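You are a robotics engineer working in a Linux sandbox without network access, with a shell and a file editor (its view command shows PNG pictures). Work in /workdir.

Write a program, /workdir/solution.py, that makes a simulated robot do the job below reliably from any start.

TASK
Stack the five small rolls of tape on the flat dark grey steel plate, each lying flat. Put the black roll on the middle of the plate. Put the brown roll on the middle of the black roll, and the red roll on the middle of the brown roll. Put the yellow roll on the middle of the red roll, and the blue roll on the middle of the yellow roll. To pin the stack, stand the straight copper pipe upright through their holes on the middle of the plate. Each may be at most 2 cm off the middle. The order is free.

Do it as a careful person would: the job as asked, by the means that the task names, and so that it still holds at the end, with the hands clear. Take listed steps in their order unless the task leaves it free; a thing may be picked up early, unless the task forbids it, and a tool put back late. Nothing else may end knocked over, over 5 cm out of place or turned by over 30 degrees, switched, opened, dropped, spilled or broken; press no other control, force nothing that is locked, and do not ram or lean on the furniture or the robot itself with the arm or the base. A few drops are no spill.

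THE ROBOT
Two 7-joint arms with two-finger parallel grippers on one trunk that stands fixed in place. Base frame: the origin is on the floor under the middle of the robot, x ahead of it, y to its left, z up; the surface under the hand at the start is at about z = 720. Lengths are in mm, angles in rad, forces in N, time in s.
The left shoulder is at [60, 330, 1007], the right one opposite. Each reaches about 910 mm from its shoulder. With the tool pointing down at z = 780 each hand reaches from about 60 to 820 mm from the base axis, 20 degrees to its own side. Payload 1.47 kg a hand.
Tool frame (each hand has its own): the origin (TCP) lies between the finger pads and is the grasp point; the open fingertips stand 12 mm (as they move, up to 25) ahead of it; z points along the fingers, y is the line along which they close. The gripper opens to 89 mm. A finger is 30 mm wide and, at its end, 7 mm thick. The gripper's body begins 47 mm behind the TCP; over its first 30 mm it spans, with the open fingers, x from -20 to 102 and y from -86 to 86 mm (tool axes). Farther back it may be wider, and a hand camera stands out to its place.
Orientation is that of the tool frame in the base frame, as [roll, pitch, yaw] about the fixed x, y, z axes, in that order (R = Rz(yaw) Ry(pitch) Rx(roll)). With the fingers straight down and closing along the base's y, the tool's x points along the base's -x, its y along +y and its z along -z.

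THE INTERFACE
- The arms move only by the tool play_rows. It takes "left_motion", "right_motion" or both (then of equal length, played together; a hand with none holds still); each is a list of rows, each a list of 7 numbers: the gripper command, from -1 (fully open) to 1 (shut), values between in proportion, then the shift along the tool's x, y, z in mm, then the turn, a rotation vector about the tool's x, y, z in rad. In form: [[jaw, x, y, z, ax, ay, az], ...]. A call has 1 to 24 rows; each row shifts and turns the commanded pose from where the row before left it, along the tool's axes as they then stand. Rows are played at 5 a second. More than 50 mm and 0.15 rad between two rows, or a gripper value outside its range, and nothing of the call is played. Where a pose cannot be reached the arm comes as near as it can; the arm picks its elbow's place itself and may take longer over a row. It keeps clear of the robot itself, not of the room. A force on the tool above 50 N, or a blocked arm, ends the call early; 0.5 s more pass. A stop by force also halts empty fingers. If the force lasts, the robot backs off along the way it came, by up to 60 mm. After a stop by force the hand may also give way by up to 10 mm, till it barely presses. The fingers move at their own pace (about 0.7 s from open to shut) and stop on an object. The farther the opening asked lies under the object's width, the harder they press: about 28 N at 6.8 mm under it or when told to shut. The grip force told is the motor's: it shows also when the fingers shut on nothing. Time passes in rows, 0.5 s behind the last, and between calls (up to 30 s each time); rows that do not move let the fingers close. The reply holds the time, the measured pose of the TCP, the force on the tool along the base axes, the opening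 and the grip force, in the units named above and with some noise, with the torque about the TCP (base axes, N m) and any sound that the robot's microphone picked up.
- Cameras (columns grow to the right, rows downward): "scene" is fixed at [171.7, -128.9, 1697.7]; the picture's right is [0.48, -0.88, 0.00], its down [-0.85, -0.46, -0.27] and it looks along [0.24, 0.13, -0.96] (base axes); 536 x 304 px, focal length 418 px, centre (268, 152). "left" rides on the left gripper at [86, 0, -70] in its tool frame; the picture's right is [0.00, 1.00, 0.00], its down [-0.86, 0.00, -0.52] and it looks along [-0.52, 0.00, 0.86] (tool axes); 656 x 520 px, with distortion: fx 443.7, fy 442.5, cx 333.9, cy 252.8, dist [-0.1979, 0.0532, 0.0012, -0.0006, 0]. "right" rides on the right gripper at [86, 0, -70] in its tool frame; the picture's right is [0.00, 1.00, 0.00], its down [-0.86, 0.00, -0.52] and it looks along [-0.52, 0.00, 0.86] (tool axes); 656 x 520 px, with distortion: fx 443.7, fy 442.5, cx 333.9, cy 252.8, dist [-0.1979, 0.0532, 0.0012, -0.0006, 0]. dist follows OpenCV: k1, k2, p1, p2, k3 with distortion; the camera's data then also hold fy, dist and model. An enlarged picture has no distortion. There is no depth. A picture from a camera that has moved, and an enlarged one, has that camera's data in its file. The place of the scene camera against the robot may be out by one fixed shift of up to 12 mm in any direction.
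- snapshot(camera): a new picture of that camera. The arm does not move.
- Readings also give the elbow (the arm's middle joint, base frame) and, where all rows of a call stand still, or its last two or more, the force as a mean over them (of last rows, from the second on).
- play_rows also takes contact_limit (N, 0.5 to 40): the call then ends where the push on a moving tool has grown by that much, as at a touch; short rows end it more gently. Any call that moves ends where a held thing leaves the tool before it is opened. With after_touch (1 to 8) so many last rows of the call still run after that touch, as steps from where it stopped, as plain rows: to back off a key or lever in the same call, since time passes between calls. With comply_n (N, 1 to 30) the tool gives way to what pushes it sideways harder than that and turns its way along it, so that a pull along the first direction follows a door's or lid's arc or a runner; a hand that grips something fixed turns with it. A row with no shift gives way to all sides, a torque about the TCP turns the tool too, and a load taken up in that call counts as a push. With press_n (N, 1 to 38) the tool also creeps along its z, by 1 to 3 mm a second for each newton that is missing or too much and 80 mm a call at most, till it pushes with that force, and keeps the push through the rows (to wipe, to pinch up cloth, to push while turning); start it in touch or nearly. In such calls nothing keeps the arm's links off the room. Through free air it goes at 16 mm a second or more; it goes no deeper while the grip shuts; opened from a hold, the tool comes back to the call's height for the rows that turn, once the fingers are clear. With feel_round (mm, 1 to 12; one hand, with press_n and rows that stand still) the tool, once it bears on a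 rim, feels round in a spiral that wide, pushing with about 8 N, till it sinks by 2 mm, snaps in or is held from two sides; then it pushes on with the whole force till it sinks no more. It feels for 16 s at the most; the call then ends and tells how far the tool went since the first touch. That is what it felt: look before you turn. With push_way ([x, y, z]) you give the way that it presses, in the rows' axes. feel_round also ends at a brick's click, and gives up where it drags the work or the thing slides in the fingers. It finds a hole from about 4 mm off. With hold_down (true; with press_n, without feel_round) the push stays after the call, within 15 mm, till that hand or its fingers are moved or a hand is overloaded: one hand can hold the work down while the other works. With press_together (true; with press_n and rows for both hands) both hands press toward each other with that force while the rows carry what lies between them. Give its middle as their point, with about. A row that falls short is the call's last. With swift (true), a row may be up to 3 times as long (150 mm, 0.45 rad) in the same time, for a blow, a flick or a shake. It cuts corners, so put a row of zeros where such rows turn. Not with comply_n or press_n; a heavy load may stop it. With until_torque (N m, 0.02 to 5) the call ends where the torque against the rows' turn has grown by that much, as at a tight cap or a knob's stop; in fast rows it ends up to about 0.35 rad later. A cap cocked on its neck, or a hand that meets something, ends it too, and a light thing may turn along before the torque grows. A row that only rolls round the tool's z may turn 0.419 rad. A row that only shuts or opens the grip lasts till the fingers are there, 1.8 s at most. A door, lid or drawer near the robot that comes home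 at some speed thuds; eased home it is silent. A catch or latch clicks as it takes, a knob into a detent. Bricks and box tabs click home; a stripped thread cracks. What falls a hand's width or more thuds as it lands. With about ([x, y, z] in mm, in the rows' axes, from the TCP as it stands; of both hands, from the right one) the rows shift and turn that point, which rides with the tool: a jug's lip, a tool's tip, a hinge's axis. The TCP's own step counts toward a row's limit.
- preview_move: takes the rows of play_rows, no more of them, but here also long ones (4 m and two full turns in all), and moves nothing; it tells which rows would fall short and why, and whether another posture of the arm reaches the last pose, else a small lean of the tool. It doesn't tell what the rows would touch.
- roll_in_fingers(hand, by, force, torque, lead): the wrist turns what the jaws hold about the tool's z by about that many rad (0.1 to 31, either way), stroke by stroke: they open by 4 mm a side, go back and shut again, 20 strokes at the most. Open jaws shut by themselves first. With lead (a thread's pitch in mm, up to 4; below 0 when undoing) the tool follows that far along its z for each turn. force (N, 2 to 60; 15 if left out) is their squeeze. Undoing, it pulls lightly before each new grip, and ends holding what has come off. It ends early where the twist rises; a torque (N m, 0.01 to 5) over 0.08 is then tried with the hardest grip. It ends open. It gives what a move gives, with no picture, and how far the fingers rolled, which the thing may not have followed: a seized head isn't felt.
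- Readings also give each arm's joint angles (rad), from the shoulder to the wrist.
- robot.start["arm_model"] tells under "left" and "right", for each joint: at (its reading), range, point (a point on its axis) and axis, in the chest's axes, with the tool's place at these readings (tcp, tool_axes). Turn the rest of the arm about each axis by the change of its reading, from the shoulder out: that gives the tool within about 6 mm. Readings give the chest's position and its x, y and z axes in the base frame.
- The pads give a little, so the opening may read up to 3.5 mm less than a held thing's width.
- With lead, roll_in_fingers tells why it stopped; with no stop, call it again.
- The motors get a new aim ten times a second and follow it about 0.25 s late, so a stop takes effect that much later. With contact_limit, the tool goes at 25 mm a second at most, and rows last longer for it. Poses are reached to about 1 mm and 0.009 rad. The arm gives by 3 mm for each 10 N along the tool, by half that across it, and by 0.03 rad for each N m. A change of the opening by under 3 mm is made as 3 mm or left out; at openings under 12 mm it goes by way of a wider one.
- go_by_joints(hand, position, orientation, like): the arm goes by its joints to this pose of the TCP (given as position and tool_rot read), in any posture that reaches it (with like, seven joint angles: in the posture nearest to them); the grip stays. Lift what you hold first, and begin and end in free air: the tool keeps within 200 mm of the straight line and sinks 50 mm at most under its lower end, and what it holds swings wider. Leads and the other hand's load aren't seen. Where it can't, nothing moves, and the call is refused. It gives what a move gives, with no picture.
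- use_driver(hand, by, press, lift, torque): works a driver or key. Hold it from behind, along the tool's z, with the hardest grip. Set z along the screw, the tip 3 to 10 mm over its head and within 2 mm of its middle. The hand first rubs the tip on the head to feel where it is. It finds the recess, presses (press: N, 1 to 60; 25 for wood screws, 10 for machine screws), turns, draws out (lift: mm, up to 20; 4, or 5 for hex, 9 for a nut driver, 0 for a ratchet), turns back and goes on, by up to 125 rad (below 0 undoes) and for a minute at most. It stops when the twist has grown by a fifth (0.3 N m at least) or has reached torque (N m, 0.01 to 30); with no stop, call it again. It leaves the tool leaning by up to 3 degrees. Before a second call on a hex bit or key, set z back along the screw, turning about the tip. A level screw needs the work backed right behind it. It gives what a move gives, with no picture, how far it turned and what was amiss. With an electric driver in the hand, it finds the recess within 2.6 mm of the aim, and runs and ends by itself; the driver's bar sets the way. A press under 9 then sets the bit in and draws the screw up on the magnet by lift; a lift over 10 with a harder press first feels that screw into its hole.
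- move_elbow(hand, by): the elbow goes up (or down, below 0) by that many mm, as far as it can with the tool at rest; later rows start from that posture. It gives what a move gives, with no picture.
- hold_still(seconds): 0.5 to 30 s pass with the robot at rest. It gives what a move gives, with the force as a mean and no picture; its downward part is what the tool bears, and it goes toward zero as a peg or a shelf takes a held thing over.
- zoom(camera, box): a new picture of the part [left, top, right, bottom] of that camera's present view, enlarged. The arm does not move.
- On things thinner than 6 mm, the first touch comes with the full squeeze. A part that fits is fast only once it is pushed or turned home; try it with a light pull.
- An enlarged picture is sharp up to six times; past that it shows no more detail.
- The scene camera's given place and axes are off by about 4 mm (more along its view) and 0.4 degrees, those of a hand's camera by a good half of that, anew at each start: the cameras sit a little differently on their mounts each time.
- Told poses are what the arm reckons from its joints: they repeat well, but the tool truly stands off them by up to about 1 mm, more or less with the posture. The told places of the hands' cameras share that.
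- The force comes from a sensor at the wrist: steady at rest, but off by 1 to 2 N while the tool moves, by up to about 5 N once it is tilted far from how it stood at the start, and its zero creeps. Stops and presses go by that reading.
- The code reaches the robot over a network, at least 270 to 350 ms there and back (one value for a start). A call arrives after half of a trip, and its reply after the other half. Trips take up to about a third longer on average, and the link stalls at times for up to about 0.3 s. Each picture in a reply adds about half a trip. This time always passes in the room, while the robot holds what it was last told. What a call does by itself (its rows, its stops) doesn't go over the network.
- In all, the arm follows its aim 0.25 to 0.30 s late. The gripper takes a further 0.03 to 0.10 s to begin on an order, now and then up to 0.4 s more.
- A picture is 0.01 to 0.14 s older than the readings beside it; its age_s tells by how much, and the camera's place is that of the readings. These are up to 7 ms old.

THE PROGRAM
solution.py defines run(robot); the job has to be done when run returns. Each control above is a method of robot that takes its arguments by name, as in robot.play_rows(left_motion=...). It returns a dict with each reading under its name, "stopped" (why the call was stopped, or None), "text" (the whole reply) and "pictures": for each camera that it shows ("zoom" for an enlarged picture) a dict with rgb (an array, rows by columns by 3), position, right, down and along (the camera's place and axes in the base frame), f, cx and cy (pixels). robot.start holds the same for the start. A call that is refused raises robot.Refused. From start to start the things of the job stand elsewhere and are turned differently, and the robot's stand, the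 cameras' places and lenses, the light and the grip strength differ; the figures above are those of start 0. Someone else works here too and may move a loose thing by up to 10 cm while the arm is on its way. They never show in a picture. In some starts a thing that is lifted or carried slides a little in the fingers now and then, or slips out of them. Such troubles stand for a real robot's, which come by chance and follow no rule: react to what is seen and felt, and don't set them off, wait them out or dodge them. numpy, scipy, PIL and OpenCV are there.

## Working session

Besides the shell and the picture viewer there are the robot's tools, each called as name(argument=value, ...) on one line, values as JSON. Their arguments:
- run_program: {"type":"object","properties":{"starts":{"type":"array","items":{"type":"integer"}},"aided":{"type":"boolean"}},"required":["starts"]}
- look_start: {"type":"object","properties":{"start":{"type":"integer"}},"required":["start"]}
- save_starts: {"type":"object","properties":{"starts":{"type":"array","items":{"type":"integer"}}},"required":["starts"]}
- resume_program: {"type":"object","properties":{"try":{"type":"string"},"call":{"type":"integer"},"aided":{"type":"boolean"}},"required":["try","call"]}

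Start 0 reads:
t: 0.0
left_position: [562.5, 180.3, 938.1]
left_tool_rot: [-3.142, 0.0, 3.14]
left_contact_force: [0.0, 0.0, 0.0]
left_wrist_torque: [0.0, 0.0, 0.0]
left_gripper_width: 88.9
left_grip_force: 0.0
left_joint angles: [0.019, 0.213, 0.293, 1.873, -0.07, 1.066, -2.803]
left_elbow: [170.7, 313.0, 1283.0]
right_position: [457.8, -356.1, 1018.7]
right_tool_rot: [-3.141, 0.0, 3.141]
right_contact_force: [0.0, 0.0, 0.0]
right_wrist_torque: [0.0, 0.0, 0.0]
right_gripper_width: 88.9
right_grip_force: 0.1
right_joint angles: [1.19, -0.595, -1.009, 2.14, -0.504, 1.375, -2.765]
right_elbow: [48.9, -476.9, 1265.0]
chest position: [-0.2, 0.0, 1007.0]
chest axes: [[1.0, -0.0002, 0.0], [0.0002, 1.0, 0.0], [0.0, 0.0, 1.0]]
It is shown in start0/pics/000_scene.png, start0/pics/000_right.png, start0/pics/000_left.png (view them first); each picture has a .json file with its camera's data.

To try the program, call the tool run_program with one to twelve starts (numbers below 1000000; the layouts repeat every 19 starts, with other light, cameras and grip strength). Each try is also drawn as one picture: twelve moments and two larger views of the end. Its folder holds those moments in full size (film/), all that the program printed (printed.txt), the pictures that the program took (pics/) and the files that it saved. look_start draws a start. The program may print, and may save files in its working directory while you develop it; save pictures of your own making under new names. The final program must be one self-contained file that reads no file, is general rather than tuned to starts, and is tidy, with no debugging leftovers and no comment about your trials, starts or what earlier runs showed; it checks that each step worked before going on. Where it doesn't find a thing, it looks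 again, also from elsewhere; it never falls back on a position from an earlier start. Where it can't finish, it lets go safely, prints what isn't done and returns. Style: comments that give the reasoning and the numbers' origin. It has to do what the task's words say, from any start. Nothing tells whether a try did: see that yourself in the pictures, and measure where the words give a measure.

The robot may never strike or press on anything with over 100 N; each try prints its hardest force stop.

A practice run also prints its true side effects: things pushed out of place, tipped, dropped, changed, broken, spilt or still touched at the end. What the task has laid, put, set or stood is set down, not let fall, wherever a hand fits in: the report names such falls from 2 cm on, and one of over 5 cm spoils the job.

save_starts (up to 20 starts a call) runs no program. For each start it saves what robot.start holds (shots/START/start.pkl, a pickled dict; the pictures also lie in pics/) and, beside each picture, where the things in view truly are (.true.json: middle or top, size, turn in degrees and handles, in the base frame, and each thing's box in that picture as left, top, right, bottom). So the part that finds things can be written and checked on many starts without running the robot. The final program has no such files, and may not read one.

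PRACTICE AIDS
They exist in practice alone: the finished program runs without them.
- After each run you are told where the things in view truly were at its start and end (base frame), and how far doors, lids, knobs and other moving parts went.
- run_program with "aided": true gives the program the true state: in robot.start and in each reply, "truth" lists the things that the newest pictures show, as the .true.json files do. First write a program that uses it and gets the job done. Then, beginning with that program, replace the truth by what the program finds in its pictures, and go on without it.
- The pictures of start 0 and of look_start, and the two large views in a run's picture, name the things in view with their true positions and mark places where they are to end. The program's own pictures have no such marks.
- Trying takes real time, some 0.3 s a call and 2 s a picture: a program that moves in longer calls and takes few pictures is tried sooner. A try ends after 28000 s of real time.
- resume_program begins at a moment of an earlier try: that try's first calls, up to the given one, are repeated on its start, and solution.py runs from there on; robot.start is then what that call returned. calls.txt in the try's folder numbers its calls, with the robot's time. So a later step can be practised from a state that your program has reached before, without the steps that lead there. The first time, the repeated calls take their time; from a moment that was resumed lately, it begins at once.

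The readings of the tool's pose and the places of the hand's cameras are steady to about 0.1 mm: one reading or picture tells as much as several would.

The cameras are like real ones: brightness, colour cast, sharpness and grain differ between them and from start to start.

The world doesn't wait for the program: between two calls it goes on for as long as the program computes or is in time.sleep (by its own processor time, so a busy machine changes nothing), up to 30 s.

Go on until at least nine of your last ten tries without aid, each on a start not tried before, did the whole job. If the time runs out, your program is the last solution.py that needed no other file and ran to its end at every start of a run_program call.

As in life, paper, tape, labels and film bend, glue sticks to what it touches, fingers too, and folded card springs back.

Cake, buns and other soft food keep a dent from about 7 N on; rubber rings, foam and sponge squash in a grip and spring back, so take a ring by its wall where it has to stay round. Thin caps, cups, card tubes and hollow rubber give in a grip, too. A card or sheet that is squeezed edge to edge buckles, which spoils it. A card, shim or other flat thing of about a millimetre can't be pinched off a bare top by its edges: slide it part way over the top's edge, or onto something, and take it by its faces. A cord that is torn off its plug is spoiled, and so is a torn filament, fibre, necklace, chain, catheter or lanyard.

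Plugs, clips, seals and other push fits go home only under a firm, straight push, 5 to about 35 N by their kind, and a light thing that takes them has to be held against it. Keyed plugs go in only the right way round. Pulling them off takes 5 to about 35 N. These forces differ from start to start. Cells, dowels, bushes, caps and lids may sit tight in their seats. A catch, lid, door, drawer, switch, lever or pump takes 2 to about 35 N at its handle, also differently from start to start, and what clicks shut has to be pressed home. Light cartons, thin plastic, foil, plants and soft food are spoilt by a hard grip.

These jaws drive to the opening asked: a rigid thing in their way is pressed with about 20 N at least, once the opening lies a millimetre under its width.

```bash
cd /workdir; ls -laR . | head -50; cat start0/pics/*.json; nproc; python3 -c "import cv2,scipy,numpy;print(cv2.__version__,scipy.__version__,numpy.__version__)"
```

```text
.:
total 16
drwxr-xr-x  4 agent agent 4096 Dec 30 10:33 .
drwxr-xr-x 22 root  root  4096 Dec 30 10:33 ..
drwxr-xr-x  2 agent agent 4096 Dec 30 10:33 pics
drwxr-xr-x  3 agent agent 4096 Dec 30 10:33 start0

./pics:
total 8
drwxr-xr-x 2 agent agent 4096 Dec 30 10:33 .
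drwxr-xr-x 4 agent agent 4096 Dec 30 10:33 ..

./start0:
total 12
drwxr-xr-x 3 agent agent 4096 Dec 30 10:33 .
drwxr-xr-x 4 agent agent 4096 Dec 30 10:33 ..
drwxr-xr-x 2 agent agent 4096 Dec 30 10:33 pics

./start0/pics:
total 1204
drwxr-xr-x 2 agent agent   4096 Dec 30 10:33 .
drwxr-xr-x 3 agent agent   4096 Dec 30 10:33 ..
-rw-r--r-- 1 agent agent    273 Jan  1  1970 000_left.json
-rw-r--r-- 1 agent agent 417439 Jan  1  1970 000_left.png
-rw-r--r-- 1 agent agent    272 Jan  1  1970 000_right.json
-rw-r--r-- 1 agent agent 499509 Jan  1  1970 000_right.png
-rw-r--r-- 1 agent agent    196 Jan  1  1970 000_scene.json
-rw-r--r-- 1 agent agent 292150 Jan  1  1970 000_scene.png
{"position": [476.9, 180.5, 1008.4], "right": [0.0008, 1.0, -0.0016], "down": [0.8562, 0.0001, 0.5166], "along": [0.5166, -0.0018, -0.8562], "f": 443.7, "cx": 333.9, "cy": 252.8, "fy": 442.5, "dist": [-0.1979, 0.0532, 0.0012, -0.0006, 0], "model": "radial", "age_s": 0.046}{"position": [372.0, -355.0, 1089.3], "right": [0.0001, 1.0, -0.0011], "down": [0.8566, 0.0005, 0.516], "along": [0.516, -0.0011, -0.8566], "f": 443.7, "cx": 333.9, "cy": 252.8, "fy": 442.5, "dist": [-0.1979, 0.0532, 0.0012, -0.0006, 0], "model": "radial", "age_s": 0.033}{"position": [171.7, -128.9, 1697.7], "right": [0.4765, -0.8792, 0.0], "down": [-0.8461, -0.4585, -0.2719], "along": [0.239, 0.1296, -0.9623], "f": 417.6, "cx": 268.0, "cy": 152.0, "age_s": 0.045}2
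4.12.0 1.16.1 2.3.5
```

View /workdir/start0/pics/000_scene.png

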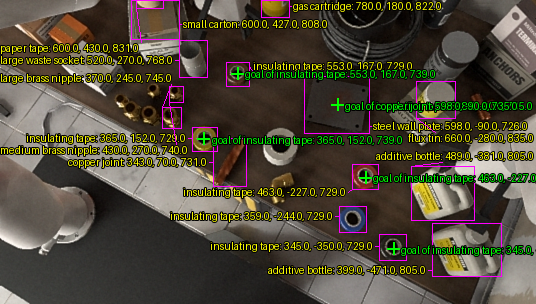

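View /workdir/start0/pics/000_right.png

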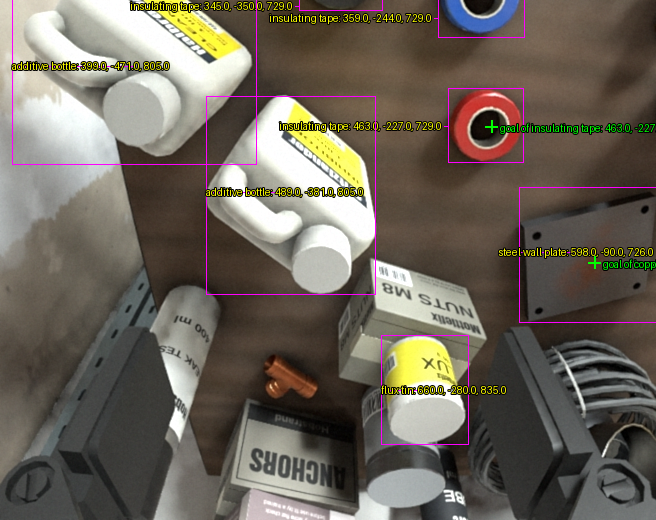

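View /workdir/start0/pics/000_left.png

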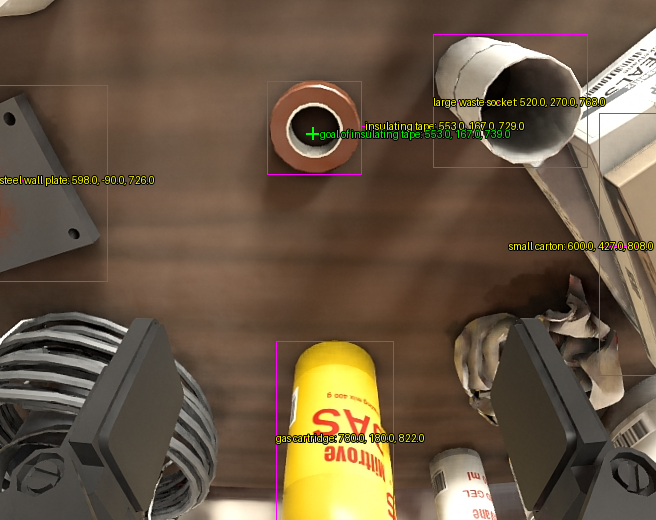

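save_starts(starts=[0,1,2,3,4,5,6,7,8,9,10,11,12,13,14,15,16,17,18])

```text
shots/0: start.pkl, pics/000_scene.true.json, pics/000_right.true.json, pics/000_left.true.json
shots/1: start.pkl, pics/000_scene.true.json, pics/000_right.true.json, pics/000_left.true.json
shots/2: start.pkl, pics/000_scene.true.json, pics/000_right.true.json, pics/000_left.true.json
shots/3: start.pkl, pics/000_scene.true.json, pics/000_right.true.json, pics/000_left.true.json
shots/4: start.pkl, pics/000_scene.true.json, pics/000_right.true.json, pics/000_left.true.json
shots/5: start.pkl, pics/000_scene.true.json, pics/000_right.true.json, pics/000_left.true.json
shots/6: start.pkl, pics/000_scene.true.json, pics/000_right.true.json, pics/000_left.true.json
shots/7: start.pkl, pics/000_scene.true.json, pics/000_right.true.json, pics/000_left.true.json
shots/8: start.pkl, pics/000_scene.true.json, pics/000_right.true.json, pics/000_left.true.json
shots/9: start.pkl, pics/000_scene.true.json, pics/000_right.true.json, pics/000_left.true.json
shots/10: start.pkl, pics/000_scene.true.json, pics/000_right.true.json, pics/000_left.true.json
shots/11: start.pkl, pics/000_scene.true.json, pics/000_right.true.json, pics/000_left.true.json
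shots/12: start.pkl, pics/000_scene.true.json, pics/000_right.true.json, pics/000_left.true.json
shots/13: start.pkl, pics/000_scene.true.json, pics/000_right.true.json, pics/000_left.true.json
shots/14: start.pkl, pics/000_scene.true.json, pics/000_right.true.json, pics/000_left.true.json
shots/15: start.pkl, pics/000_scene.true.json, pics/000_right.true.json, pics/000_left.true.json
shots/16: start.pkl, pics/000_scene.true.json, pics/000_right.true.json, pics/000_left.true.json
shots/17: start.pkl, pics/000_scene.true.json, pics/000_right.true.json, pics/000_left.true.json
shots/18: start.pkl, pics/000_scene.true.json, pics/000_right.true.json, pics/000_left.true.json
```

```bash
cd /workdir; ls -R shots | head -40; cat shots/0/pics/*.true.json
```

```text
shots:
0
1
10
11
12
13
14
15
16
17
18
2
3
4
5
6
7
8
9

shots/0:
pics
start.pkl

shots/0/pics:
000_left.json
000_left.png
000_left.true.json
000_right.json
000_right.png
000_right.true.json
000_scene.json
000_scene.png
000_scene.true.json

shots/1:
pics
start.pkl

{"time_s": 0.0, "things": [{"name": "insulating tape", "centre": [345.0, -350.0, 729.0], "size": [58.0, 58.0, 18.0], "yaw": -143.0, "tilt": 0, "foot_top_z": [720.0, 738.0]}, {"name": "steel wall plate", "centre": [598.0, -90.0, 726.0], "size": [140.0, 120.0, 12.0], "yaw": -74.0, "tilt": 0, "foot_top_z": [720.0, 732.0], "box": [-23, 85, 107, 281]}, {"name": "insulating tape", "centre": [553.0, 167.0, 729.0], "size": [58.0, 58.0, 18.0], "yaw": -8.0, "tilt": 0, "foot_top_z": [720.0, 738.0], "box": [267, 81, 361, 174]}, {"name": "insulating tape", "centre": [463.0, -227.0, 729.0], "size": [58.0, 58.0, 18.0], "yaw": 51.0, "tilt": 0, "foot_top_z": [720.0, 738.0]}, {"name": "insulating tape", "centre": [365.0, 152.0, 729.0], "size": [58.0, 58.0, 18.0], "yaw": 51.0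, "tilt": 0, "foot_top_z": [720.0, 738.0]}, {"name": "insulating tape", "centre": [359.0, -244.0, 729.0], "size": [58.0, 58.0, 18.0], "yaw": 145.0, "tilt": 0, "foot_top_z": [720.0, 738.0]}, {"name": "copper joint", "centre": [343.0, 70.0, 731.0], "size": [22.0, 22.0, 120.0], "yaw": -90.0, "tilt": 90, "foot_top_z": [720.0, 742.0]}, {"name": "large waste socket", "centre": [520.0, 270.0, 768.0], "size": [52.0, 52.0, 95.0], "yaw": -152.0, "tilt": 0, "foot_top_z": [720.0, 815.0], "box": [433, 34, 587, 167]}, {"name": "additive bottle", "centre": [489.0, -381.0, 805.0], "size": [102.0, 62.0, 171.0], "yaw": -132.0, "tilt": 0, "foot_top_z": [720.0, 891.0]}, {"name": "gas cartridge", "centre": [780.0, 180.0, 822.0], "size": [74.0, 74.0, 204.0], "yaw": -120.0, "tilt": 0, "foot_top_z": [720.0, 924.0], "box": [276, 341, 393, 539]}, {"name": "medium brass nipple", "centre": [430.0, 270.0, 740.0], "size": [27.0, 27.0, 40.0], "yaw": 10.0, "tilt": 0, "foot_top_z": [720.0, 760.0]}, {"name": "additive bottle", "centre": [399.0, -471.0, 805.0], "size": [102.0, 62.0, 171.0], "yaw": -132.0, "tilt": 0, "foot_top_z": [720.0, 891.0]}, {"name": "paper tape", "centre": [600.0, 430.0, 831.0], "size": [72.0, 72.0, 30.0], "yaw": -152.0, "tilt": 0, "foot_top_z": [816.0, 846.0]}, {"name": "large brass nipple", "centre": [370.0, 245.0, 745.0], "size": [35.0, 35.0, 50.0], "yaw": -30.0, "tilt": 0, "foot_top_z": [720.0, 770.0]}, {"name": "small carton", "centre": [600.0, 427.0, 808.0], "size": [200.0, 100.0, 16.0], "yaw": -140.0, "tilt": 0, "foot_top_z": [800.0, 816.0], "box": [599, 113, 686, 375]}, {"name": "flux tin", "centre": [660.0, -280.0, 835.0], "size": [61.0, 61.0, 70.0], "yaw": -130.0, "tilt": 0, "foot_top_z": [800.0, 870.0]}]}{"time_s": 0.0, "things": [{"name": "insulating tape", "centre": [345.0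, -350.0, 729.0], "size": [58.0, 58.0, 18.0], "yaw": -143.0, "tilt": 0, "foot_top_z": [720.0, 738.0], "box": [299, -41, 382, 10]}, {"name": "steel wall plate", "centre": [598.0, -90.0, 726.0], "size": [140.0, 120.0, 12.0], "yaw": -74.0, "tilt": 0, "foot_top_z": [720.0, 732.0], "box": [519, 187, 656, 322]}, {"name": "insulating tape", "centre": [553.0, 167.0, 729.0], "size": [58.0, 58.0, 18.0], "yaw": -8.0, "tilt": 0, "foot_top_z": [720.0, 738.0]}, {"name": "insulating tape", "centre": [463.0, -227.0, 729.0], "size": [58.0, 58.0, 18.0], "yaw": 51.0, "tilt": 0, "foot_top_z": [720.0, 738.0], "box": [448, 88, 523, 162]}, {"name": "insulating tape", "centre": [365.0, 152.0, 729.0], "size": [58.0, 58.0, 18.0], "yaw": 51.0, "tilt": 0, "foot_top_z": [720.0, 738.0]}, {"name": "insulating tape", "centre": [359.0, -244.0, 729.0], "size": [58.0, 58.0, 18.0], "yaw": 145.0, "tilt": 0, "foot_top_z": [720.0, 738.0], "box": [438, -38, 524, 37]}, {"name": "copper joint", "centre": [343.0, 70.0, 731.0], "size": [22.0, 22.0, 120.0], "yaw": -90.0, "tilt": 90, "foot_top_z": [720.0, 742.0]}, {"name": "large waste socket", "centre": [520.0, 270.0, 768.0], "size": [52.0, 52.0, 95.0], "yaw": -152.0, "tilt": 0, "foot_top_z": [720.0, 815.0]}, {"name": "additive bottle", "centre": [489.0, -381.0, 805.0], "size": [102.0, 62.0, 171.0], "yaw": -132.0, "tilt": 0, "foot_top_z": [720.0, 891.0], "box": [206, 96, 375, 294]}, {"name": "gas cartridge", "centre": [780.0, 180.0, 822.0], "size": [74.0, 74.0, 204.0], "yaw": -120.0, "tilt": 0, "foot_top_z": [720.0, 924.0]}, {"name": "medium brass nipple", "centre": [430.0, 270.0, 740.0], "size": [27.0, 27.0, 40.0], "yaw": 10.0, "tilt": 0, "foot_top_z": [720.0, 760.0]}, {"name": "additive bottle", "centre": [399.0, -471.0, 805.0], "size": [102.0, 62.0, 171.0], "yaw":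 -132.0, "tilt": 0, "foot_top_z": [720.0, 891.0], "box": [12, -36, 256, 164]}, {"name": "paper tape", "centre": [600.0, 430.0, 831.0], "size": [72.0, 72.0, 30.0], "yaw": -152.0, "tilt": 0, "foot_top_z": [816.0, 846.0]}, {"name": "large brass nipple", "centre": [370.0, 245.0, 745.0], "size": [35.0, 35.0, 50.0], "yaw": -30.0, "tilt": 0, "foot_top_z": [720.0, 770.0]}, {"name": "small carton", "centre": [600.0, 427.0, 808.0], "size": [200.0, 100.0, 16.0], "yaw": -140.0, "tilt": 0, "foot_top_z": [800.0, 816.0]}, {"name": "flux tin", "centre": [660.0, -280.0, 835.0], "size": [61.0, 61.0, 70.0], "yaw": -130.0, "tilt": 0, "foot_top_z": [800.0, 870.0], "box": [381, 335, 468, 444]}]}{"time_s": 0.0, "things": [{"name": "insulating tape", "centre": [345.0, -350.0, 729.0], "size": [58.0, 58.0, 18.0], "yaw": -143.0, "tilt": 0, "foot_top_z": [720.0, 738.0], "box": [379, 234, 406, 260]}, {"name": "steel wall plate", "centre": [598.0, -90.0, 726.0], "size": [140.0, 120.0, 12.0], "yaw": -74.0, "tilt": 0, "foot_top_z": [720.0, 732.0], "box": [304, 76, 369, 133]}, {"name": "insulating tape", "centre": [553.0, 167.0, 729.0], "size": [58.0, 58.0, 18.0], "yaw": -8.0, "tilt": 0, "foot_top_z": [720.0, 738.0], "box": [226, 62, 249, 86]}, {"name": "insulating tape", "centre": [463.0, -227.0, 729.0], "size": [58.0, 58.0, 18.0], "yaw": 51.0, "tilt": 0, "foot_top_z": [720.0, 738.0], "box": [352, 164, 378, 189]}, {"name": "insulating tape", "centre": [365.0, 152.0, 729.0], "size": [58.0, 58.0, 18.0], "yaw": 51.0, "tilt": 0, "foot_top_z": [720.0, 738.0], "box": [192, 127, 217, 151]}, {"name": "insulating tape", "centre": [359.0, -244.0, 729.0], "size": [58.0, 58.0, 18.0], "yaw": 145.0, "tilt": 0, "foot_top_z": [720.0, 738.0], "box": [339, 206, 366, 232]}, {"name": "copper joint", "centre": [343.0, 70.0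, 731.0], "size": [22.0, 22.0, 120.0], "yaw": -90.0, "tilt": 90, "foot_top_z": [720.0, 742.0], "box": [213, 138, 246, 186]}, {"name": "large waste socket", "centre": [520.0, 270.0, 768.0], "size": [52.0, 52.0, 95.0], "yaw": -152.0, "tilt": 0, "foot_top_z": [720.0, 815.0], "box": [179, 40, 207, 77]}, {"name": "additive bottle", "centre": [489.0, -381.0, 805.0], "size": [102.0, 62.0, 171.0], "yaw": -132.0, "tilt": 0, "foot_top_z": [720.0, 891.0], "box": [411, 166, 474, 220]}, {"name": "gas cartridge", "centre": [780.0, 180.0, 822.0], "size": [74.0, 74.0, 204.0], "yaw": -120.0, "tilt": 0, "foot_top_z": [720.0, 924.0], "box": [261, 0, 289, 17]}, {"name": "medium brass nipple", "centre": [430.0, 270.0, 740.0], "size": [27.0, 27.0, 40.0], "yaw": 10.0, "tilt": 0, "foot_top_z": [720.0, 760.0], "box": [169, 86, 183, 102]}, {"name": "additive bottle", "centre": [399.0, -471.0, 805.0], "size": [102.0, 62.0, 171.0], "yaw": -132.0, "tilt": 0, "foot_top_z": [720.0, 891.0], "box": [432, 223, 501, 276]}, {"name": "paper tape", "centre": [600.0, 430.0, 831.0], "size": [72.0, 72.0, 30.0], "yaw": -152.0, "tilt": 0, "foot_top_z": [816.0, 846.0], "box": [136, 0, 163, 8]}, {"name": "large brass nipple", "centre": [370.0, 245.0, 745.0], "size": [35.0, 35.0, 50.0], "yaw": -30.0, "tilt": 0, "foot_top_z": [720.0, 770.0], "box": [162, 107, 181, 128]}, {"name": "small carton", "centre": [600.0, 427.0, 808.0], "size": [200.0, 100.0, 16.0], "yaw": -140.0, "tilt": 0, "foot_top_z": [800.0, 816.0], "box": [131, 0, 179, 39]}, {"name": "flux tin", "centre": [660.0, -280.0, 835.0], "size": [61.0, 61.0, 70.0], "yaw": -130.0, "tilt": 0, "foot_top_z": [800.0, 870.0], "box": [416, 81, 455, 118]}]}
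```

```bash
cd /workdir; cat > t_list.py <<'E'
import json,pickle,numpy as np,cv2
for s in range(19):
    d=pickle.load(open(f'shots/{s}/start.pkl','rb'))
    if s==0:
        for k,v in d.items():
            if k!='pictures': print(k,v)
    print('==',s,d['left_position'],d['right_position'],d['chest position'] if 'chest position' in d else '', d['pictures']['scene']['position'],d['pictures']['scene']['along'],d['pictures']['scene']['f'])
    for t in json.load(open(f'shots/{s}/pics/000_scene.true.json'))['things']:
        if t['name'] in('insulating tape','steel wall plate') or 'copper' in t['name']: print('   ',t['name'],t['centre'],t['size'],t['yaw'],t['tilt'],t.get('box'))
E
python3 t_list.py
python3 - <<'E'
import cv2,numpy as np
for g in range(5):
    ims=[cv2.resize(cv2.imread(f'/workdir/shots/{s}/pics/000_scene.png'),None,fx=1.8,fy=1.8,interpolation=cv2.INTER_CUBIC) for s in range(g*4,min(19,g*4+4))]
    while len(ims)<4: ims.append(ims[0]*0)
    cv2.imwrite(f'/workdir/pics/m{g}.png',np.vstack([np.hstack(ims[:2]),np.hstack(ims[2:])]))
E
```

```text
stopped None
text t: 0.0
left_position: [562.5, 180.3, 938.1]
left_tool_rot: [-3.142, 0.0, 3.14]
left_contact_force: [0.0, 0.0, 0.0]
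left_wrist_torque: [0.0, 0.0, 0.0]
left_gripper_width: 88.9
left_grip_force: 0.0
left_joint angles: [0.019, 0.213, 0.293, 1.873, -0.07, 1.066, -2.803]
left_elbow: [170.7, 313.0, 1283.0]
right_position: [457.8, -356.1, 1018.7]
right_tool_rot: [-3.141, 0.0, 3.141]
right_contact_force: [0.0, 0.0, 0.0]
right_wrist_torque: [0.0, 0.0, 0.0]
right_gripper_width: 88.9
right_grip_force: 0.1
right_joint angles: [1.19, -0.595, -1.009, 2.14, -0.504, 1.375, -2.765]
right_elbow: [48.9, -476.9, 1265.0]
chest position: [-0.2, 0.0, 1007.0]
chest axes: [[1.0, -0.0002, 0.0], [0.0002, 1.0, 0.0], [0.0, 0.0, 1.0]]
t 0.0
left_position [562.5, 180.3, 938.1]
left_tool_rot [-3.142, 0.0, 3.14]
left_contact_force [0.0, 0.0, 0.0]
left_wrist_torque [0.0, 0.0, 0.0]
left_gripper_width 88.9
left_grip_force 0.0
left_joint angles [0.019, 0.213, 0.293, 1.873, -0.07, 1.066, -2.803]
left_elbow [170.7, 313.0, 1283.0]
right_position [457.8, -356.1, 1018.7]
right_tool_rot [-3.141, 0.0, 3.141]
right_contact_force [0.0, 0.0, 0.0]
right_wrist_torque [0.0, 0.0, 0.0]
right_gripper_width 88.9
right_grip_force 0.1
right_joint angles [1.19, -0.595, -1.009, 2.14, -0.504, 1.375, -2.765]
right_elbow [48.9, -476.9, 1265.0]
chest position [-0.2, 0.0, 1007.0]
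chest axes [[1.0, -0.0002, 0.0], [0.0002, 1.0, 0.0], [0.0, 0.0, 1.0]]
arm_model {'left': {'at': [0.0185, 0.21276, 0.29322, 1.87221, -0.06964, 1.0657, -2.80352], 'range': [[-3.05433, 3.05433], [-2.02458, 2.05949], [-3.05433, 3.05433], [-0.05236, 3.15905], [-3.05433, 3.05433], [-1.65806, 3.10669], [-3.05433, 3.05433]], 'point': [[60.0, 330.0, 0.0], [60.0, 330.0, 0.0], [121.9, 328.9, 286.4], [170.7, 312.8, 275.8], [490.5, 205.7, 177.9], [490.5, 205.7, 177.9], [562.2, 180.4, 81.0]], 'axis': [[0.0, 0.0, -1.0], [0.0185, 0.9998, 0.0], [-0.2112, 0.0039, -0.9774], [0.3001, 0.952, -0.061], [-0.8256, 0.2912, 0.4833], [0.3326, 0.9431, -0.0001], [-0.0006, 0.0003, 1.0]], 'slides': [False, False, False, False, False, False, False], 'tcp': [562.3, 180.3, -68.8], 'tool_axes': [[-1.0, 0.001, -0.0006], [0.001, 1.0, -0.0003], [0.0006, -0.0003, -1.0]]}, 'right': {'at': [1.19101, -0.59498, -1.00932, 2.13942, -0.50457, 1.37514, -2.76443], 'range': [[-3.05433, 3.05433], [-2.02458, 2.05949], [-3.05433, 3.05433], [-0.05236, 3.15905], [-3.05433, 3.05433], [-1.65806, 3.10669], [-3.05433, 3.05433]], 'point': [[60.0, -330.0, 0.0], [60.0, -330.0, 0.0], [-0.9, -482.5, 242.7], [49.0, -477.5, 258.3], [387.4, -383.8, 258.3], [387.4, -383.8, 258.3], [458.1, -355.8, 161.3]], 'axis': [[0.0, 0.0, 1.0], [-0.9288, 0.3707, 0.0], [-0.2077, -0.5205, 0.8282], [-0.2347, 0.8485, 0.4744], [0.9121, 0.361, -0.1945], [-0.368, 0.9298, 0.0002], [-0.0001, 0.0002, -1.0]], 'slides': [False, False, False, False, False, False, False], 'tcp': [458.1, -355.8, 11.5], 'tool_axes': [[-1.0, 0.0003, 0.0001], [0.0003, 1.0, 0.0002], [-0.0001, 0.0002, -1.0]]}}
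== 0 [562.5, 180.3, 938.1] [457.8, -356.1, 1018.7] [-0.2, 0.0, 1007.0] [ 171.7 -128.9 1697.7] [ 0.239   0.1296 -0.9623] 417.6
    insulating tape [345.0, -350.0, 729.0] [58.0, 58.0, 18.0] -143.0 0 [379, 234, 406, 260]
    steel wall plate [598.0, -90.0, 726.0] [140.0, 120.0, 12.0] -74.0 0 [304, 76, 369, 133]
    insulating tape [553.0, 167.0, 729.0] [58.0, 58.0, 18.0] -8.0 0 [226, 62, 249, 86]
    insulating tape [463.0, -227.0, 729.0] [58.0, 58.0, 18.0] 51.0 0 [352, 164, 378, 189]
    insulating tape [365.0, 152.0, 729.0] [58.0, 58.0, 18.0] 51.0 0 [192, 127, 217, 151]
    insulating tape [359.0, -244.0, 729.0] [58.0, 58.0, 18.0] 145.0 0 [339, 206, 366, 232]
    copper joint [343.0, 70.0, 731.0] [22.0, 22.0, 120.0] -90.0 90 [213, 138, 246, 186]
== 1 [608.9, 181.4, 941.5] [413.2, -208.1, 1024.9] [-0.1, 0.0, 1006.9] [ 158.4   49.6 1617.1] [ 0.2801 -0.1537 -0.9476] 311.9
    insulating tape [404.0, -304.0, 729.0] [58.0, 58.0, 18.0] 12.0 0 [322, 112, 341, 132]
    steel wall plate [658.0, -6.0, 726.0] [140.0, 120.0, 12.0] -83.0 0 [179, 74, 238, 126]
    insulating tape [606.0, 146.0, 729.0] [58.0, 58.0, 18.0] 170.0 0 [160, 124, 181, 144]
    insulating tape [588.0, -194.0, 729.0] [58.0, 58.0, 18.0] -161.0 0 [262, 82, 280, 100]
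    insulating tape [530.0, 92.0, 729.0] [58.0, 58.0, 18.0] -92.0 0 [187, 137, 207, 157]
    insulating tape [446.0, -175.0, 729.0] [58.0, 58.0, 18.0] 106.0 0 [279, 120, 298, 139]
    copper joint [393.0, 70.0, 731.0] [22.0, 22.0, 120.0] -90.0 90 [211, 163, 237, 202]
== 2 [449.3, 112.7, 1023.1] [580.6, -315.4, 917.9] [-0.1, 0.1, 1007.1] [ 331.3 -191.1 1674.3] [ 0.0551  0.184  -0.9814] 372.3
    insulating tape [403.0, -299.0, 729.0] [58.0, 58.0, 18.0] -93.0 0 [297, 249, 322, 275]
    steel wall plate [664.0, -40.0, 726.0] [140.0, 120.0, 12.0] 175.0 0 [342, 105, 408, 160]
    insulating tape [659.0, 147.0, 729.0] [58.0, 58.0, 18.0] -153.0 0 [338, 56, 361, 79]
    insulating tape [596.0, -174.0, 729.0] [58.0, 58.0, 18.0] 162.0 0 [355, 177, 380, 201]
    insulating tape [435.0, 160.0, 729.0] [58.0, 58.0, 18.0] -21.0 0 [257, 74, 279, 97]
    insulating tape [506.0, -144.0, 729.0] [58.0, 58.0, 18.0] 122.0 0 [318, 176, 342, 200]
    copper joint [393.0, 70.0, 731.0] [22.0, 22.0, 120.0] -90.0 90 [239, 111, 286, 132]
    copper tee [812.0, -412.0, 732.0] [64.0, 43.0, 24.0] -134.0 0 None
== 3 [455.1, 84.0, 1003.2] [309.8, -642.9, 933.8] [0.1, 0.1, 1006.9] [ 406.4  -93.1 1798.7] [ 0.0065 -0.0292 -0.9996] 367.7
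    insulating tape [395.0, -350.0, 729.0] [58.0, 58.0, 18.0] -143.0 0 [333, 150, 354, 170]
    steel wall plate [671.0, -87.0, 726.0] [140.0, 120.0, 12.0] 93.0 0 [228, 42, 279, 86]
    insulating tape [708.0, 141.0, 729.0] [58.0, 58.0, 18.0] 42.0 0 [164, 39, 185, 60]
    insulating tape [385.0, -225.0, 729.0] [58.0, 58.0, 18.0] -120.0 0 [291, 153, 311, 173]
    insulating tape [620.0, 91.0, 729.0] [58.0, 58.0, 18.0] -96.0 0 [181, 70, 202, 91]
    insulating tape [469.0, -178.0, 729.0] [58.0, 58.0, 18.0] -89.0 0 [275, 124, 295, 144]
    copper joint [393.0, 70.0, 731.0] [22.0, 22.0, 120.0] -90.0 90 [194, 138, 203, 181]
== 4 [502.6, 88.6, 959.7] [504.7, -293.9, 1017.6] [-0.0, -0.0, 1007.0] [ 280.6 -216.5 1678.2] [ 0.0669  0.1866 -0.9802] 334.8
    insulating tape [400.0, -322.0, 729.0] [58.0, 58.0, 18.0] -40.0 0 [312, 233, 334, 256]
    steel wall plate [651.0, -86.0, 726.0] [140.0, 120.0, 12.0] -2.0 0 [343, 108, 404, 162]
    insulating tape [679.0, 188.0, 729.0] [58.0, 58.0, 18.0] -25.0 0 [338, 40, 356, 60]
    insulating tape [514.0, -268.0, 729.0] [58.0, 58.0, 18.0] -42.0 0 [343, 200, 365, 222]
    insulating tape [525.0, 98.0, 729.0] [58.0, 58.0, 18.0] -27.0 0 [300, 82, 320, 102]
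    insulating tape [382.0, -196.0, 729.0] [58.0, 58.0, 18.0] -130.0 0 [289, 192, 311, 213]
    copper joint [393.0, 70.0, 731.0] [22.0, 22.0, 120.0] -90.0 90 [251, 105, 292, 125]
== 5 [548.8, 197.5, 948.3] [561.4, -247.1, 929.7] [-0.1, -0.1, 1007.0] [ 245.3 -176.2 1656.6] [ 0.217   0.2137 -0.9525] 390.9
    insulating tape [428.0, -317.0, 729.0] [58.0, 58.0, 18.0] 80.0 0 [354, 247, 382, 274]
    steel wall plate [645.0, 5.0, 726.0] [140.0, 120.0, 12.0] 150.0 0 [292, 77, 360, 134]
    insulating tape [657.0, 192.0, 729.0] [58.0, 58.0, 18.0] 26.0 0 [265, 45, 287, 67]
    insulating tape [518.0, -218.0, 729.0] [58.0, 58.0, 18.0] -101.0 0 [347, 188, 374, 214]
    insulating tape [541.0, 151.0, 729.0] [58.0, 58.0, 18.0] 74.0 0 [244, 83, 267, 106]
    insulating tape [433.0, -173.0, 729.0] [58.0, 58.0, 18.0] 71.0 0 [309, 201, 335, 226]
    copper joint [393.0, 70.0, 731.0] [22.0, 22.0, 120.0] -90.0 90 [216, 135, 257, 175]
== 6 [572.3, 253.6, 950.0] [498.6, -197.2, 957.5] [-0.1, 0.2, 1007.1] [ 488.2  184.5 1660.4] [-0.1179 -0.222  -0.9679] 335.2
    insulating tape [498.0, -168.0, 729.0] [58.0, 58.0, 18.0] 174.0 0 [196, 118, 217, 139]
    steel wall plate [630.0, -45.0, 726.0] [140.0, 120.0, 12.0] -90.0 0 [153, 156, 214, 220]
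    insulating tape [672.0, 172.0, 729.0] [58.0, 58.0, 18.0] -118.0 0 [192, 255, 215, 279]
    insulating tape [592.0, -249.0, 729.0] [58.0, 58.0, 18.0] -136.0 0 [155, 110, 177, 130]
    insulating tape [563.0, 107.0, 729.0] [58.0, 58.0, 18.0] -83.0 0 [218, 214, 240, 236]
    insulating tape [412.0, -163.0, 729.0] [58.0, 58.0, 18.0] -120.0 0 [224, 107, 244, 127]
    copper joint [393.0, 70.0, 731.0] [22.0, 22.0, 120.0] -90.0 90 [257, 170, 299, 196]
== 7 [500.6, 178.6, 974.8] [476.4, -251.7, 945.7] [-0.0, 0.1, 1007.0] [  66.4  -96.4 1625. ] [ 0.3465  0.0788 -0.9348] 311.8
    insulating tape [340.0, -280.0, 729.0] [58.0, 58.0, 18.0] 39.0 0 [341, 180, 363, 201]
    steel wall plate [610.0, -30.0, 726.0] [140.0, 120.0, 12.0] 72.0 0 [258, 72, 313, 120]
    insulating tape [649.0, 107.0, 729.0] [58.0, 58.0, 18.0] 15.0 0 [239, 69, 257, 86]
    insulating tape [551.0, -246.0, 729.0] [58.0, 58.0, 18.0] -170.0 0 [340, 115, 359, 133]
    insulating tape [486.0, 180.0, 729.0] [58.0, 58.0, 18.0] 150.0 0 [203, 106, 222, 125]
    insulating tape [363.0, -166.0, 729.0] [58.0, 58.0, 18.0] 34.0 0 [304, 165, 324, 185]
    copper joint [343.0, 70.0, 731.0] [22.0, 22.0, 120.0] -90.0 90 [226, 144, 243, 184]
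== 8 [447.0, 119.6, 1024.1] [536.1, -326.8, 926.2] [-0.0, -0.0, 1007.0] [ 463.5 -131.3 1703.3] [-0.0559  0.1213 -0.991 ] 359.8
    insulating tape [356.0, -324.0, 729.0] [58.0, 58.0, 18.0] -102.0 0 [183, 243, 206, 267]
    steel wall plate [570.0, 57.0, 726.0] [140.0, 120.0, 12.0] -89.0 0 [298, 127, 359, 191]
    insulating tape [643.0, 185.0, 729.0] [58.0, 58.0, 18.0] 151.0 0 [361, 117, 383, 139]
    insulating tape [539.0, -229.0, 729.0] [58.0, 58.0, 18.0] -179.0 0 [263, 240, 285, 264]
    insulating tape [557.0, 176.0, 729.0] [58.0, 58.0, 18.0] -8.0 0 [331, 107, 353, 129]
    insulating tape [414.0, -189.0, 729.0] [58.0, 58.0, 18.0] 122.0 0 [226, 206, 248, 228]
    copper joint [343.0, 70.0, 731.0] [22.0, 22.0, 120.0] -90.0 90 [234, 107, 277, 132]
    copper tee [762.0, -412.0, 732.0] [64.0, 43.0, 24.0] -134.0 0 None
== 9 [457.8, 64.9, 1020.9] [501.3, -252.3, 998.2] [0.1, -0.1, 1007.0] [ 379.7  -29.5 1776.6] [ 0.0849 -0.0245 -0.9961] 284.6
    insulating tape [392.0, -328.0, 729.0] [58.0, 58.0, 18.0] 126.0 0 [337, 143, 354, 159]
    steel wall plate [659.0, -62.0, 726.0] [140.0, 120.0, 12.0] -95.0 0 [235, 83, 278, 122]
    insulating tape [687.0, 93.0, 729.0] [58.0, 58.0, 18.0] -159.0 0 [206, 98, 222, 115]
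    insulating tape [677.0, -396.0, 729.0] [58.0, 58.0, 18.0] -85.0 0 [332, 66, 347, 79]
    insulating tape [659.0, 216.0, 729.0] [58.0, 58.0, 18.0] -44.0 0 [176, 115, 192, 131]
    insulating tape [432.0, -235.0, 729.0] [58.0, 58.0, 18.0] -21.0 0 [310, 140, 326, 156]
    copper joint [393.0, 70.0, 731.0] [22.0, 22.0, 120.0] -90.0 90 [234, 164, 248, 198]
== 10 [453.7, 94.3, 983.7] [427.7, -305.3, 1009.1] [0.0, -0.1, 1007.1] [ 749.7 -117.4 1657.9] [-0.3307 -0.0269 -0.9433] 316.7
    insulating tape [432.0, -382.0, 729.0] [58.0, 58.0, 18.0] -156.0 0 [182, 141, 202, 160]
    steel wall plate [693.0, -72.0, 726.0] [140.0, 120.0, 12.0] 33.0 0 [255, 214, 316, 280]
    insulating tape [711.0, 143.0, 729.0] [58.0, 58.0, 18.0] 9.0 0 [350, 249, 372, 271]
    insulating tape [610.0, -293.0, 729.0] [58.0, 58.0, 18.0] -146.0 0 [201, 200, 222, 220]
    insulating tape [547.0, 88.0, 729.0] [58.0, 58.0, 18.0] -6.0 0 [331, 190, 352, 210]
    insulating tape [447.0, -230.0, 729.0] [58.0, 58.0, 18.0] -134.0 0 [230, 150, 249, 169]
    copper joint [443.0, 20.0, 731.0] [22.0, 22.0, 120.0] -90.0 90 [316, 146, 324, 185]
== 11 [464.7, 160.7, 963.8] [419.4, -196.1, 1028.1] [-0.2, -0.0, 1007.1] [ 686.9  -99.4 2029.8] [-0.2235  0.0464 -0.9736] 417.6
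    insulating tape [391.0, -277.0, 729.0] [58.0, 58.0, 18.0] 60.0 0 [181, 162, 200, 181]
    steel wall plate [668.0, -9.0, 726.0] [140.0, 120.0, 12.0] 78.0 0 [270, 222, 317, 263]
    insulating tape [712.0, 175.0, 729.0] [58.0, 58.0, 18.0] -170.0 0 [346, 234, 366, 254]
    insulating tape [510.0, -233.0, 729.0] [58.0, 58.0, 18.0] 15.0 0 [201, 196, 221, 215]
    insulating tape [485.0, 138.0, 729.0] [58.0, 58.0, 18.0] 21.0 0 [317, 164, 336, 183]
    insulating tape [525.0, -136.0, 729.0] [58.0, 58.0, 18.0] 174.0 0 [233, 194, 252, 214]
    copper joint [393.0, 70.0, 731.0] [22.0, 22.0, 120.0] -90.0 90 [292, 131, 306, 169]
== 12 [504.8, 160.8, 922.7] [416.3, -202.6, 1028.0] [0.1, 0.1, 1007.1] [ 366.4   74.3 1677.9] [-0.0351 -0.1457 -0.9887] 417.6
    insulating tape [362.0, -327.0, 729.0] [58.0, 58.0, 18.0] -134.0 0 [217, 38, 242, 64]
    steel wall plate [603.0, 5.0, 726.0] [140.0, 120.0, 12.0] -7.0 0 [123, 183, 191, 244]
    insulating tape [578.0, 182.0, 729.0] [58.0, 58.0, 18.0] -32.0 0 None
    insulating tape [457.0, -216.0, 729.0] [58.0, 58.0, 18.0] -13.0 0 [187, 92, 213, 117]
    insulating tape [472.0, 163.0, 729.0] [58.0, 58.0, 18.0] 71.0 0 [216, 256, 243, 281]
    insulating tape [327.0, -162.0, 729.0] [58.0, 58.0, 18.0] 153.0 0 [247, 101, 272, 127]
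    copper joint [343.0, 70.0, 731.0] [22.0, 22.0, 120.0] -90.0 90 [249, 203, 304, 225]
== 13 [493.5, 109.5, 966.0] [550.0, -327.6, 976.2] [-0.1, -0.1, 1007.0] [ 498.2 -101.4 1705.9] [-0.1269  0.0271 -0.9916] 323.0
    insulating tape [382.0, -335.0, 729.0] [58.0, 58.0, 18.0] 13.0 0 [173, 164, 194, 183]
    steel wall plate [644.0, -75.0, 726.0] [140.0, 120.0, 12.0] -13.0 0 [266, 217, 308, 268]
    insulating tape [665.0, 192.0, 729.0] [58.0, 58.0, 18.0] -36.0 0 [367, 220, 389, 241]
    insulating tape [550.0, -230.0, 729.0] [58.0, 58.0, 18.0] -158.0 0 [218, 212, 239, 232]
    insulating tape [541.0, 146.0, 729.0] [58.0, 58.0, 18.0] 53.0 0 [342, 185, 363, 202]
    insulating tape [429.0, -242.0, 729.0] [58.0, 58.0, 18.0] -66.0 0 [207, 172, 227, 192]
    copper joint [393.0, 70.0, 731.0] [22.0, 22.0, 120.0] -90.0 90 [308, 129, 324, 169]
== 14 [607.3, 241.9, 987.8] [582.1, -320.5, 981.1] [0.1, -0.1, 1007.2] [ 319.3   -4.4 1695.1] [ 0.019  -0.0544 -0.9983] 325.3
    insulating tape [341.0, -283.0, 729.0] [58.0, 58.0, 18.0] -63.0 0 [281, 69, 300, 89]
    steel wall plate [580.0, -45.0, 726.0] [140.0, 120.0, 12.0] -90.0 0 [161, 99, 216, 157]
    insulating tape [641.0, 148.0, 729.0] [58.0, 58.0, 18.0] -126.0 0 [136, 173, 157, 193]
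    insulating tape [471.0, -192.0, 729.0] [58.0, 58.0, 18.0] -109.0 0 [229, 83, 249, 103]
    insulating tape [456.0, 169.0, 729.0] [58.0, 58.0, 18.0] 122.0 0 [193, 200, 214, 220]
    insulating tape [332.0, -195.0, 729.0] [58.0, 58.0, 18.0] 10.0 0 [274, 97, 294, 117]
    copper joint [343.0, 70.0, 731.0] [22.0, 22.0, 120.0] -90.0 90 [230, 181, 271, 201]
== 15 [443.2, 132.3, 1023.2] [491.2, -256.0, 992.0] [0.0, -0.2, 1007.0] [ 439.7  -98.1 1698.2] [-0.008   0.0581 -0.9983] 399.1
    insulating tape [437.0, -303.0, 729.0] [58.0, 58.0, 18.0] -91.0 0 [245, 248, 270, 274]
    steel wall plate [693.0, -76.0, 726.0] [140.0, 120.0, 12.0] 152.0 0 [338, 142, 416, 218]
    insulating tape [655.0, 73.0, 729.0] [58.0, 58.0, 18.0] 172.0 0 [355, 103, 381, 128]
    insulating tape [551.0, -195.0, 729.0] [58.0, 58.0, 18.0] -3.0 0 [299, 209, 324, 235]
    insulating tape [663.0, 179.0, 729.0] [58.0, 58.0, 18.0] 39.0 0 [364, 60, 390, 86]
    insulating tape [444.0, -214.0, 729.0] [58.0, 58.0, 18.0] -40.0 0 [253, 211, 278, 237]
    copper joint [443.0, 70.0, 731.0] [22.0, 22.0, 120.0] -90.0 90 [255, 98, 306, 113]
== 16 [446.5, 120.5, 1007.6] [504.0, -290.0, 988.4] [-0.1, 0.1, 1006.7] [ 635.5   16.  1673.8] [-0.2563 -0.1122 -0.9601] 318.6
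    insulating tape [440.0, -293.0, 729.0] [58.0, 58.0, 18.0] 164.0 0 [194, 131, 214, 150]
    steel wall plate [701.0, -42.0, 726.0] [140.0, 120.0, 12.0] -12.0 0 [210, 223, 274, 291]
    insulating tape [514.0, 165.0, 729.0] [58.0, 58.0, 18.0] -80.0 0 [324, 213, 346, 234]
    insulating tape [638.0, -213.0, 729.0] [58.0, 58.0, 18.0] -156.0 0 [188, 200, 209, 221]
    insulating tape [611.0, 121.0, 729.0] [58.0, 58.0, 18.0] -26.0 0 [298, 239, 319, 260]
    insulating tape [499.0, -179.0, 729.0] [58.0, 58.0, 18.0] 5.0 0 [219, 162, 239, 182]
    copper joint [443.0, 70.0, 731.0] [22.0, 22.0, 120.0] -90.0 90 [302, 168, 324, 208]
== 17 [566.9, 216.5, 972.8] [418.5, -198.2, 1022.9] [0.0, -0.1, 1006.7] [ 576.7   87.9 1676.2] [-0.1693 -0.1446 -0.9749] 276.6
    insulating tape [467.0, -309.0, 729.0] [58.0, 58.0, 18.0] 122.0 0 [194, 108, 211, 125]
    steel wall plate [696.0, -40.0, 726.0] [140.0, 120.0, 12.0] -102.0 0 [187, 189, 241, 246]
    insulating tape [751.0, 153.0, 729.0] [58.0, 58.0, 18.0] 141.0 0 [237, 261, 256, 281]
    insulating tape [587.0, -224.0, 729.0] [58.0, 58.0, 18.0] -170.0 0 [187, 148, 205, 165]
    insulating tape [518.0, 142.0, 729.0] [58.0, 58.0, 18.0] -65.0 0 [282, 203, 300, 221]
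    insulating tape [455.0, -161.0, 729.0] [58.0, 58.0, 18.0] -95.0 0 [227, 131, 244, 148]
    copper joint [443.0, 70.0, 731.0] [22.0, 22.0, 120.0] -90.0 90 [275, 165, 302, 196]
== 18 [449.7, 110.9, 979.1] [556.3, -272.9, 924.5] [-0.1, 0.1, 1007.0] [ 250.5 -196.  1651. ] [ 0.0863  0.2017 -0.9756] 356.0
    insulating tape [379.0, -251.0, 729.0] [58.0, 58.0, 18.0] -51.0 0 [313, 219, 337, 243]
    steel wall plate [666.0, -26.0, 726.0] [140.0, 120.0, 12.0] 90.0 0 [353, 79, 418, 142]
    insulating tape [628.0, 88.0, 729.0] [58.0, 58.0, 18.0] -2.0 0 [343, 68, 365, 90]
    insulating tape [530.0, -190.0, 729.0] [58.0, 58.0, 18.0] 142.0 0 [356, 173, 380, 196]
    insulating tape [408.0, 151.0, 729.0] [58.0, 58.0, 18.0] -25.0 0 [261, 78, 282, 100]
    insulating tape [395.0, -160.0, 729.0] [58.0, 58.0, 18.0] 16.0 0 [304, 183, 327, 207]
    copper joint [393.0, 70.0, 731.0] [22.0, 22.0, 120.0] -90.0 90 [257, 104, 301, 129]
```

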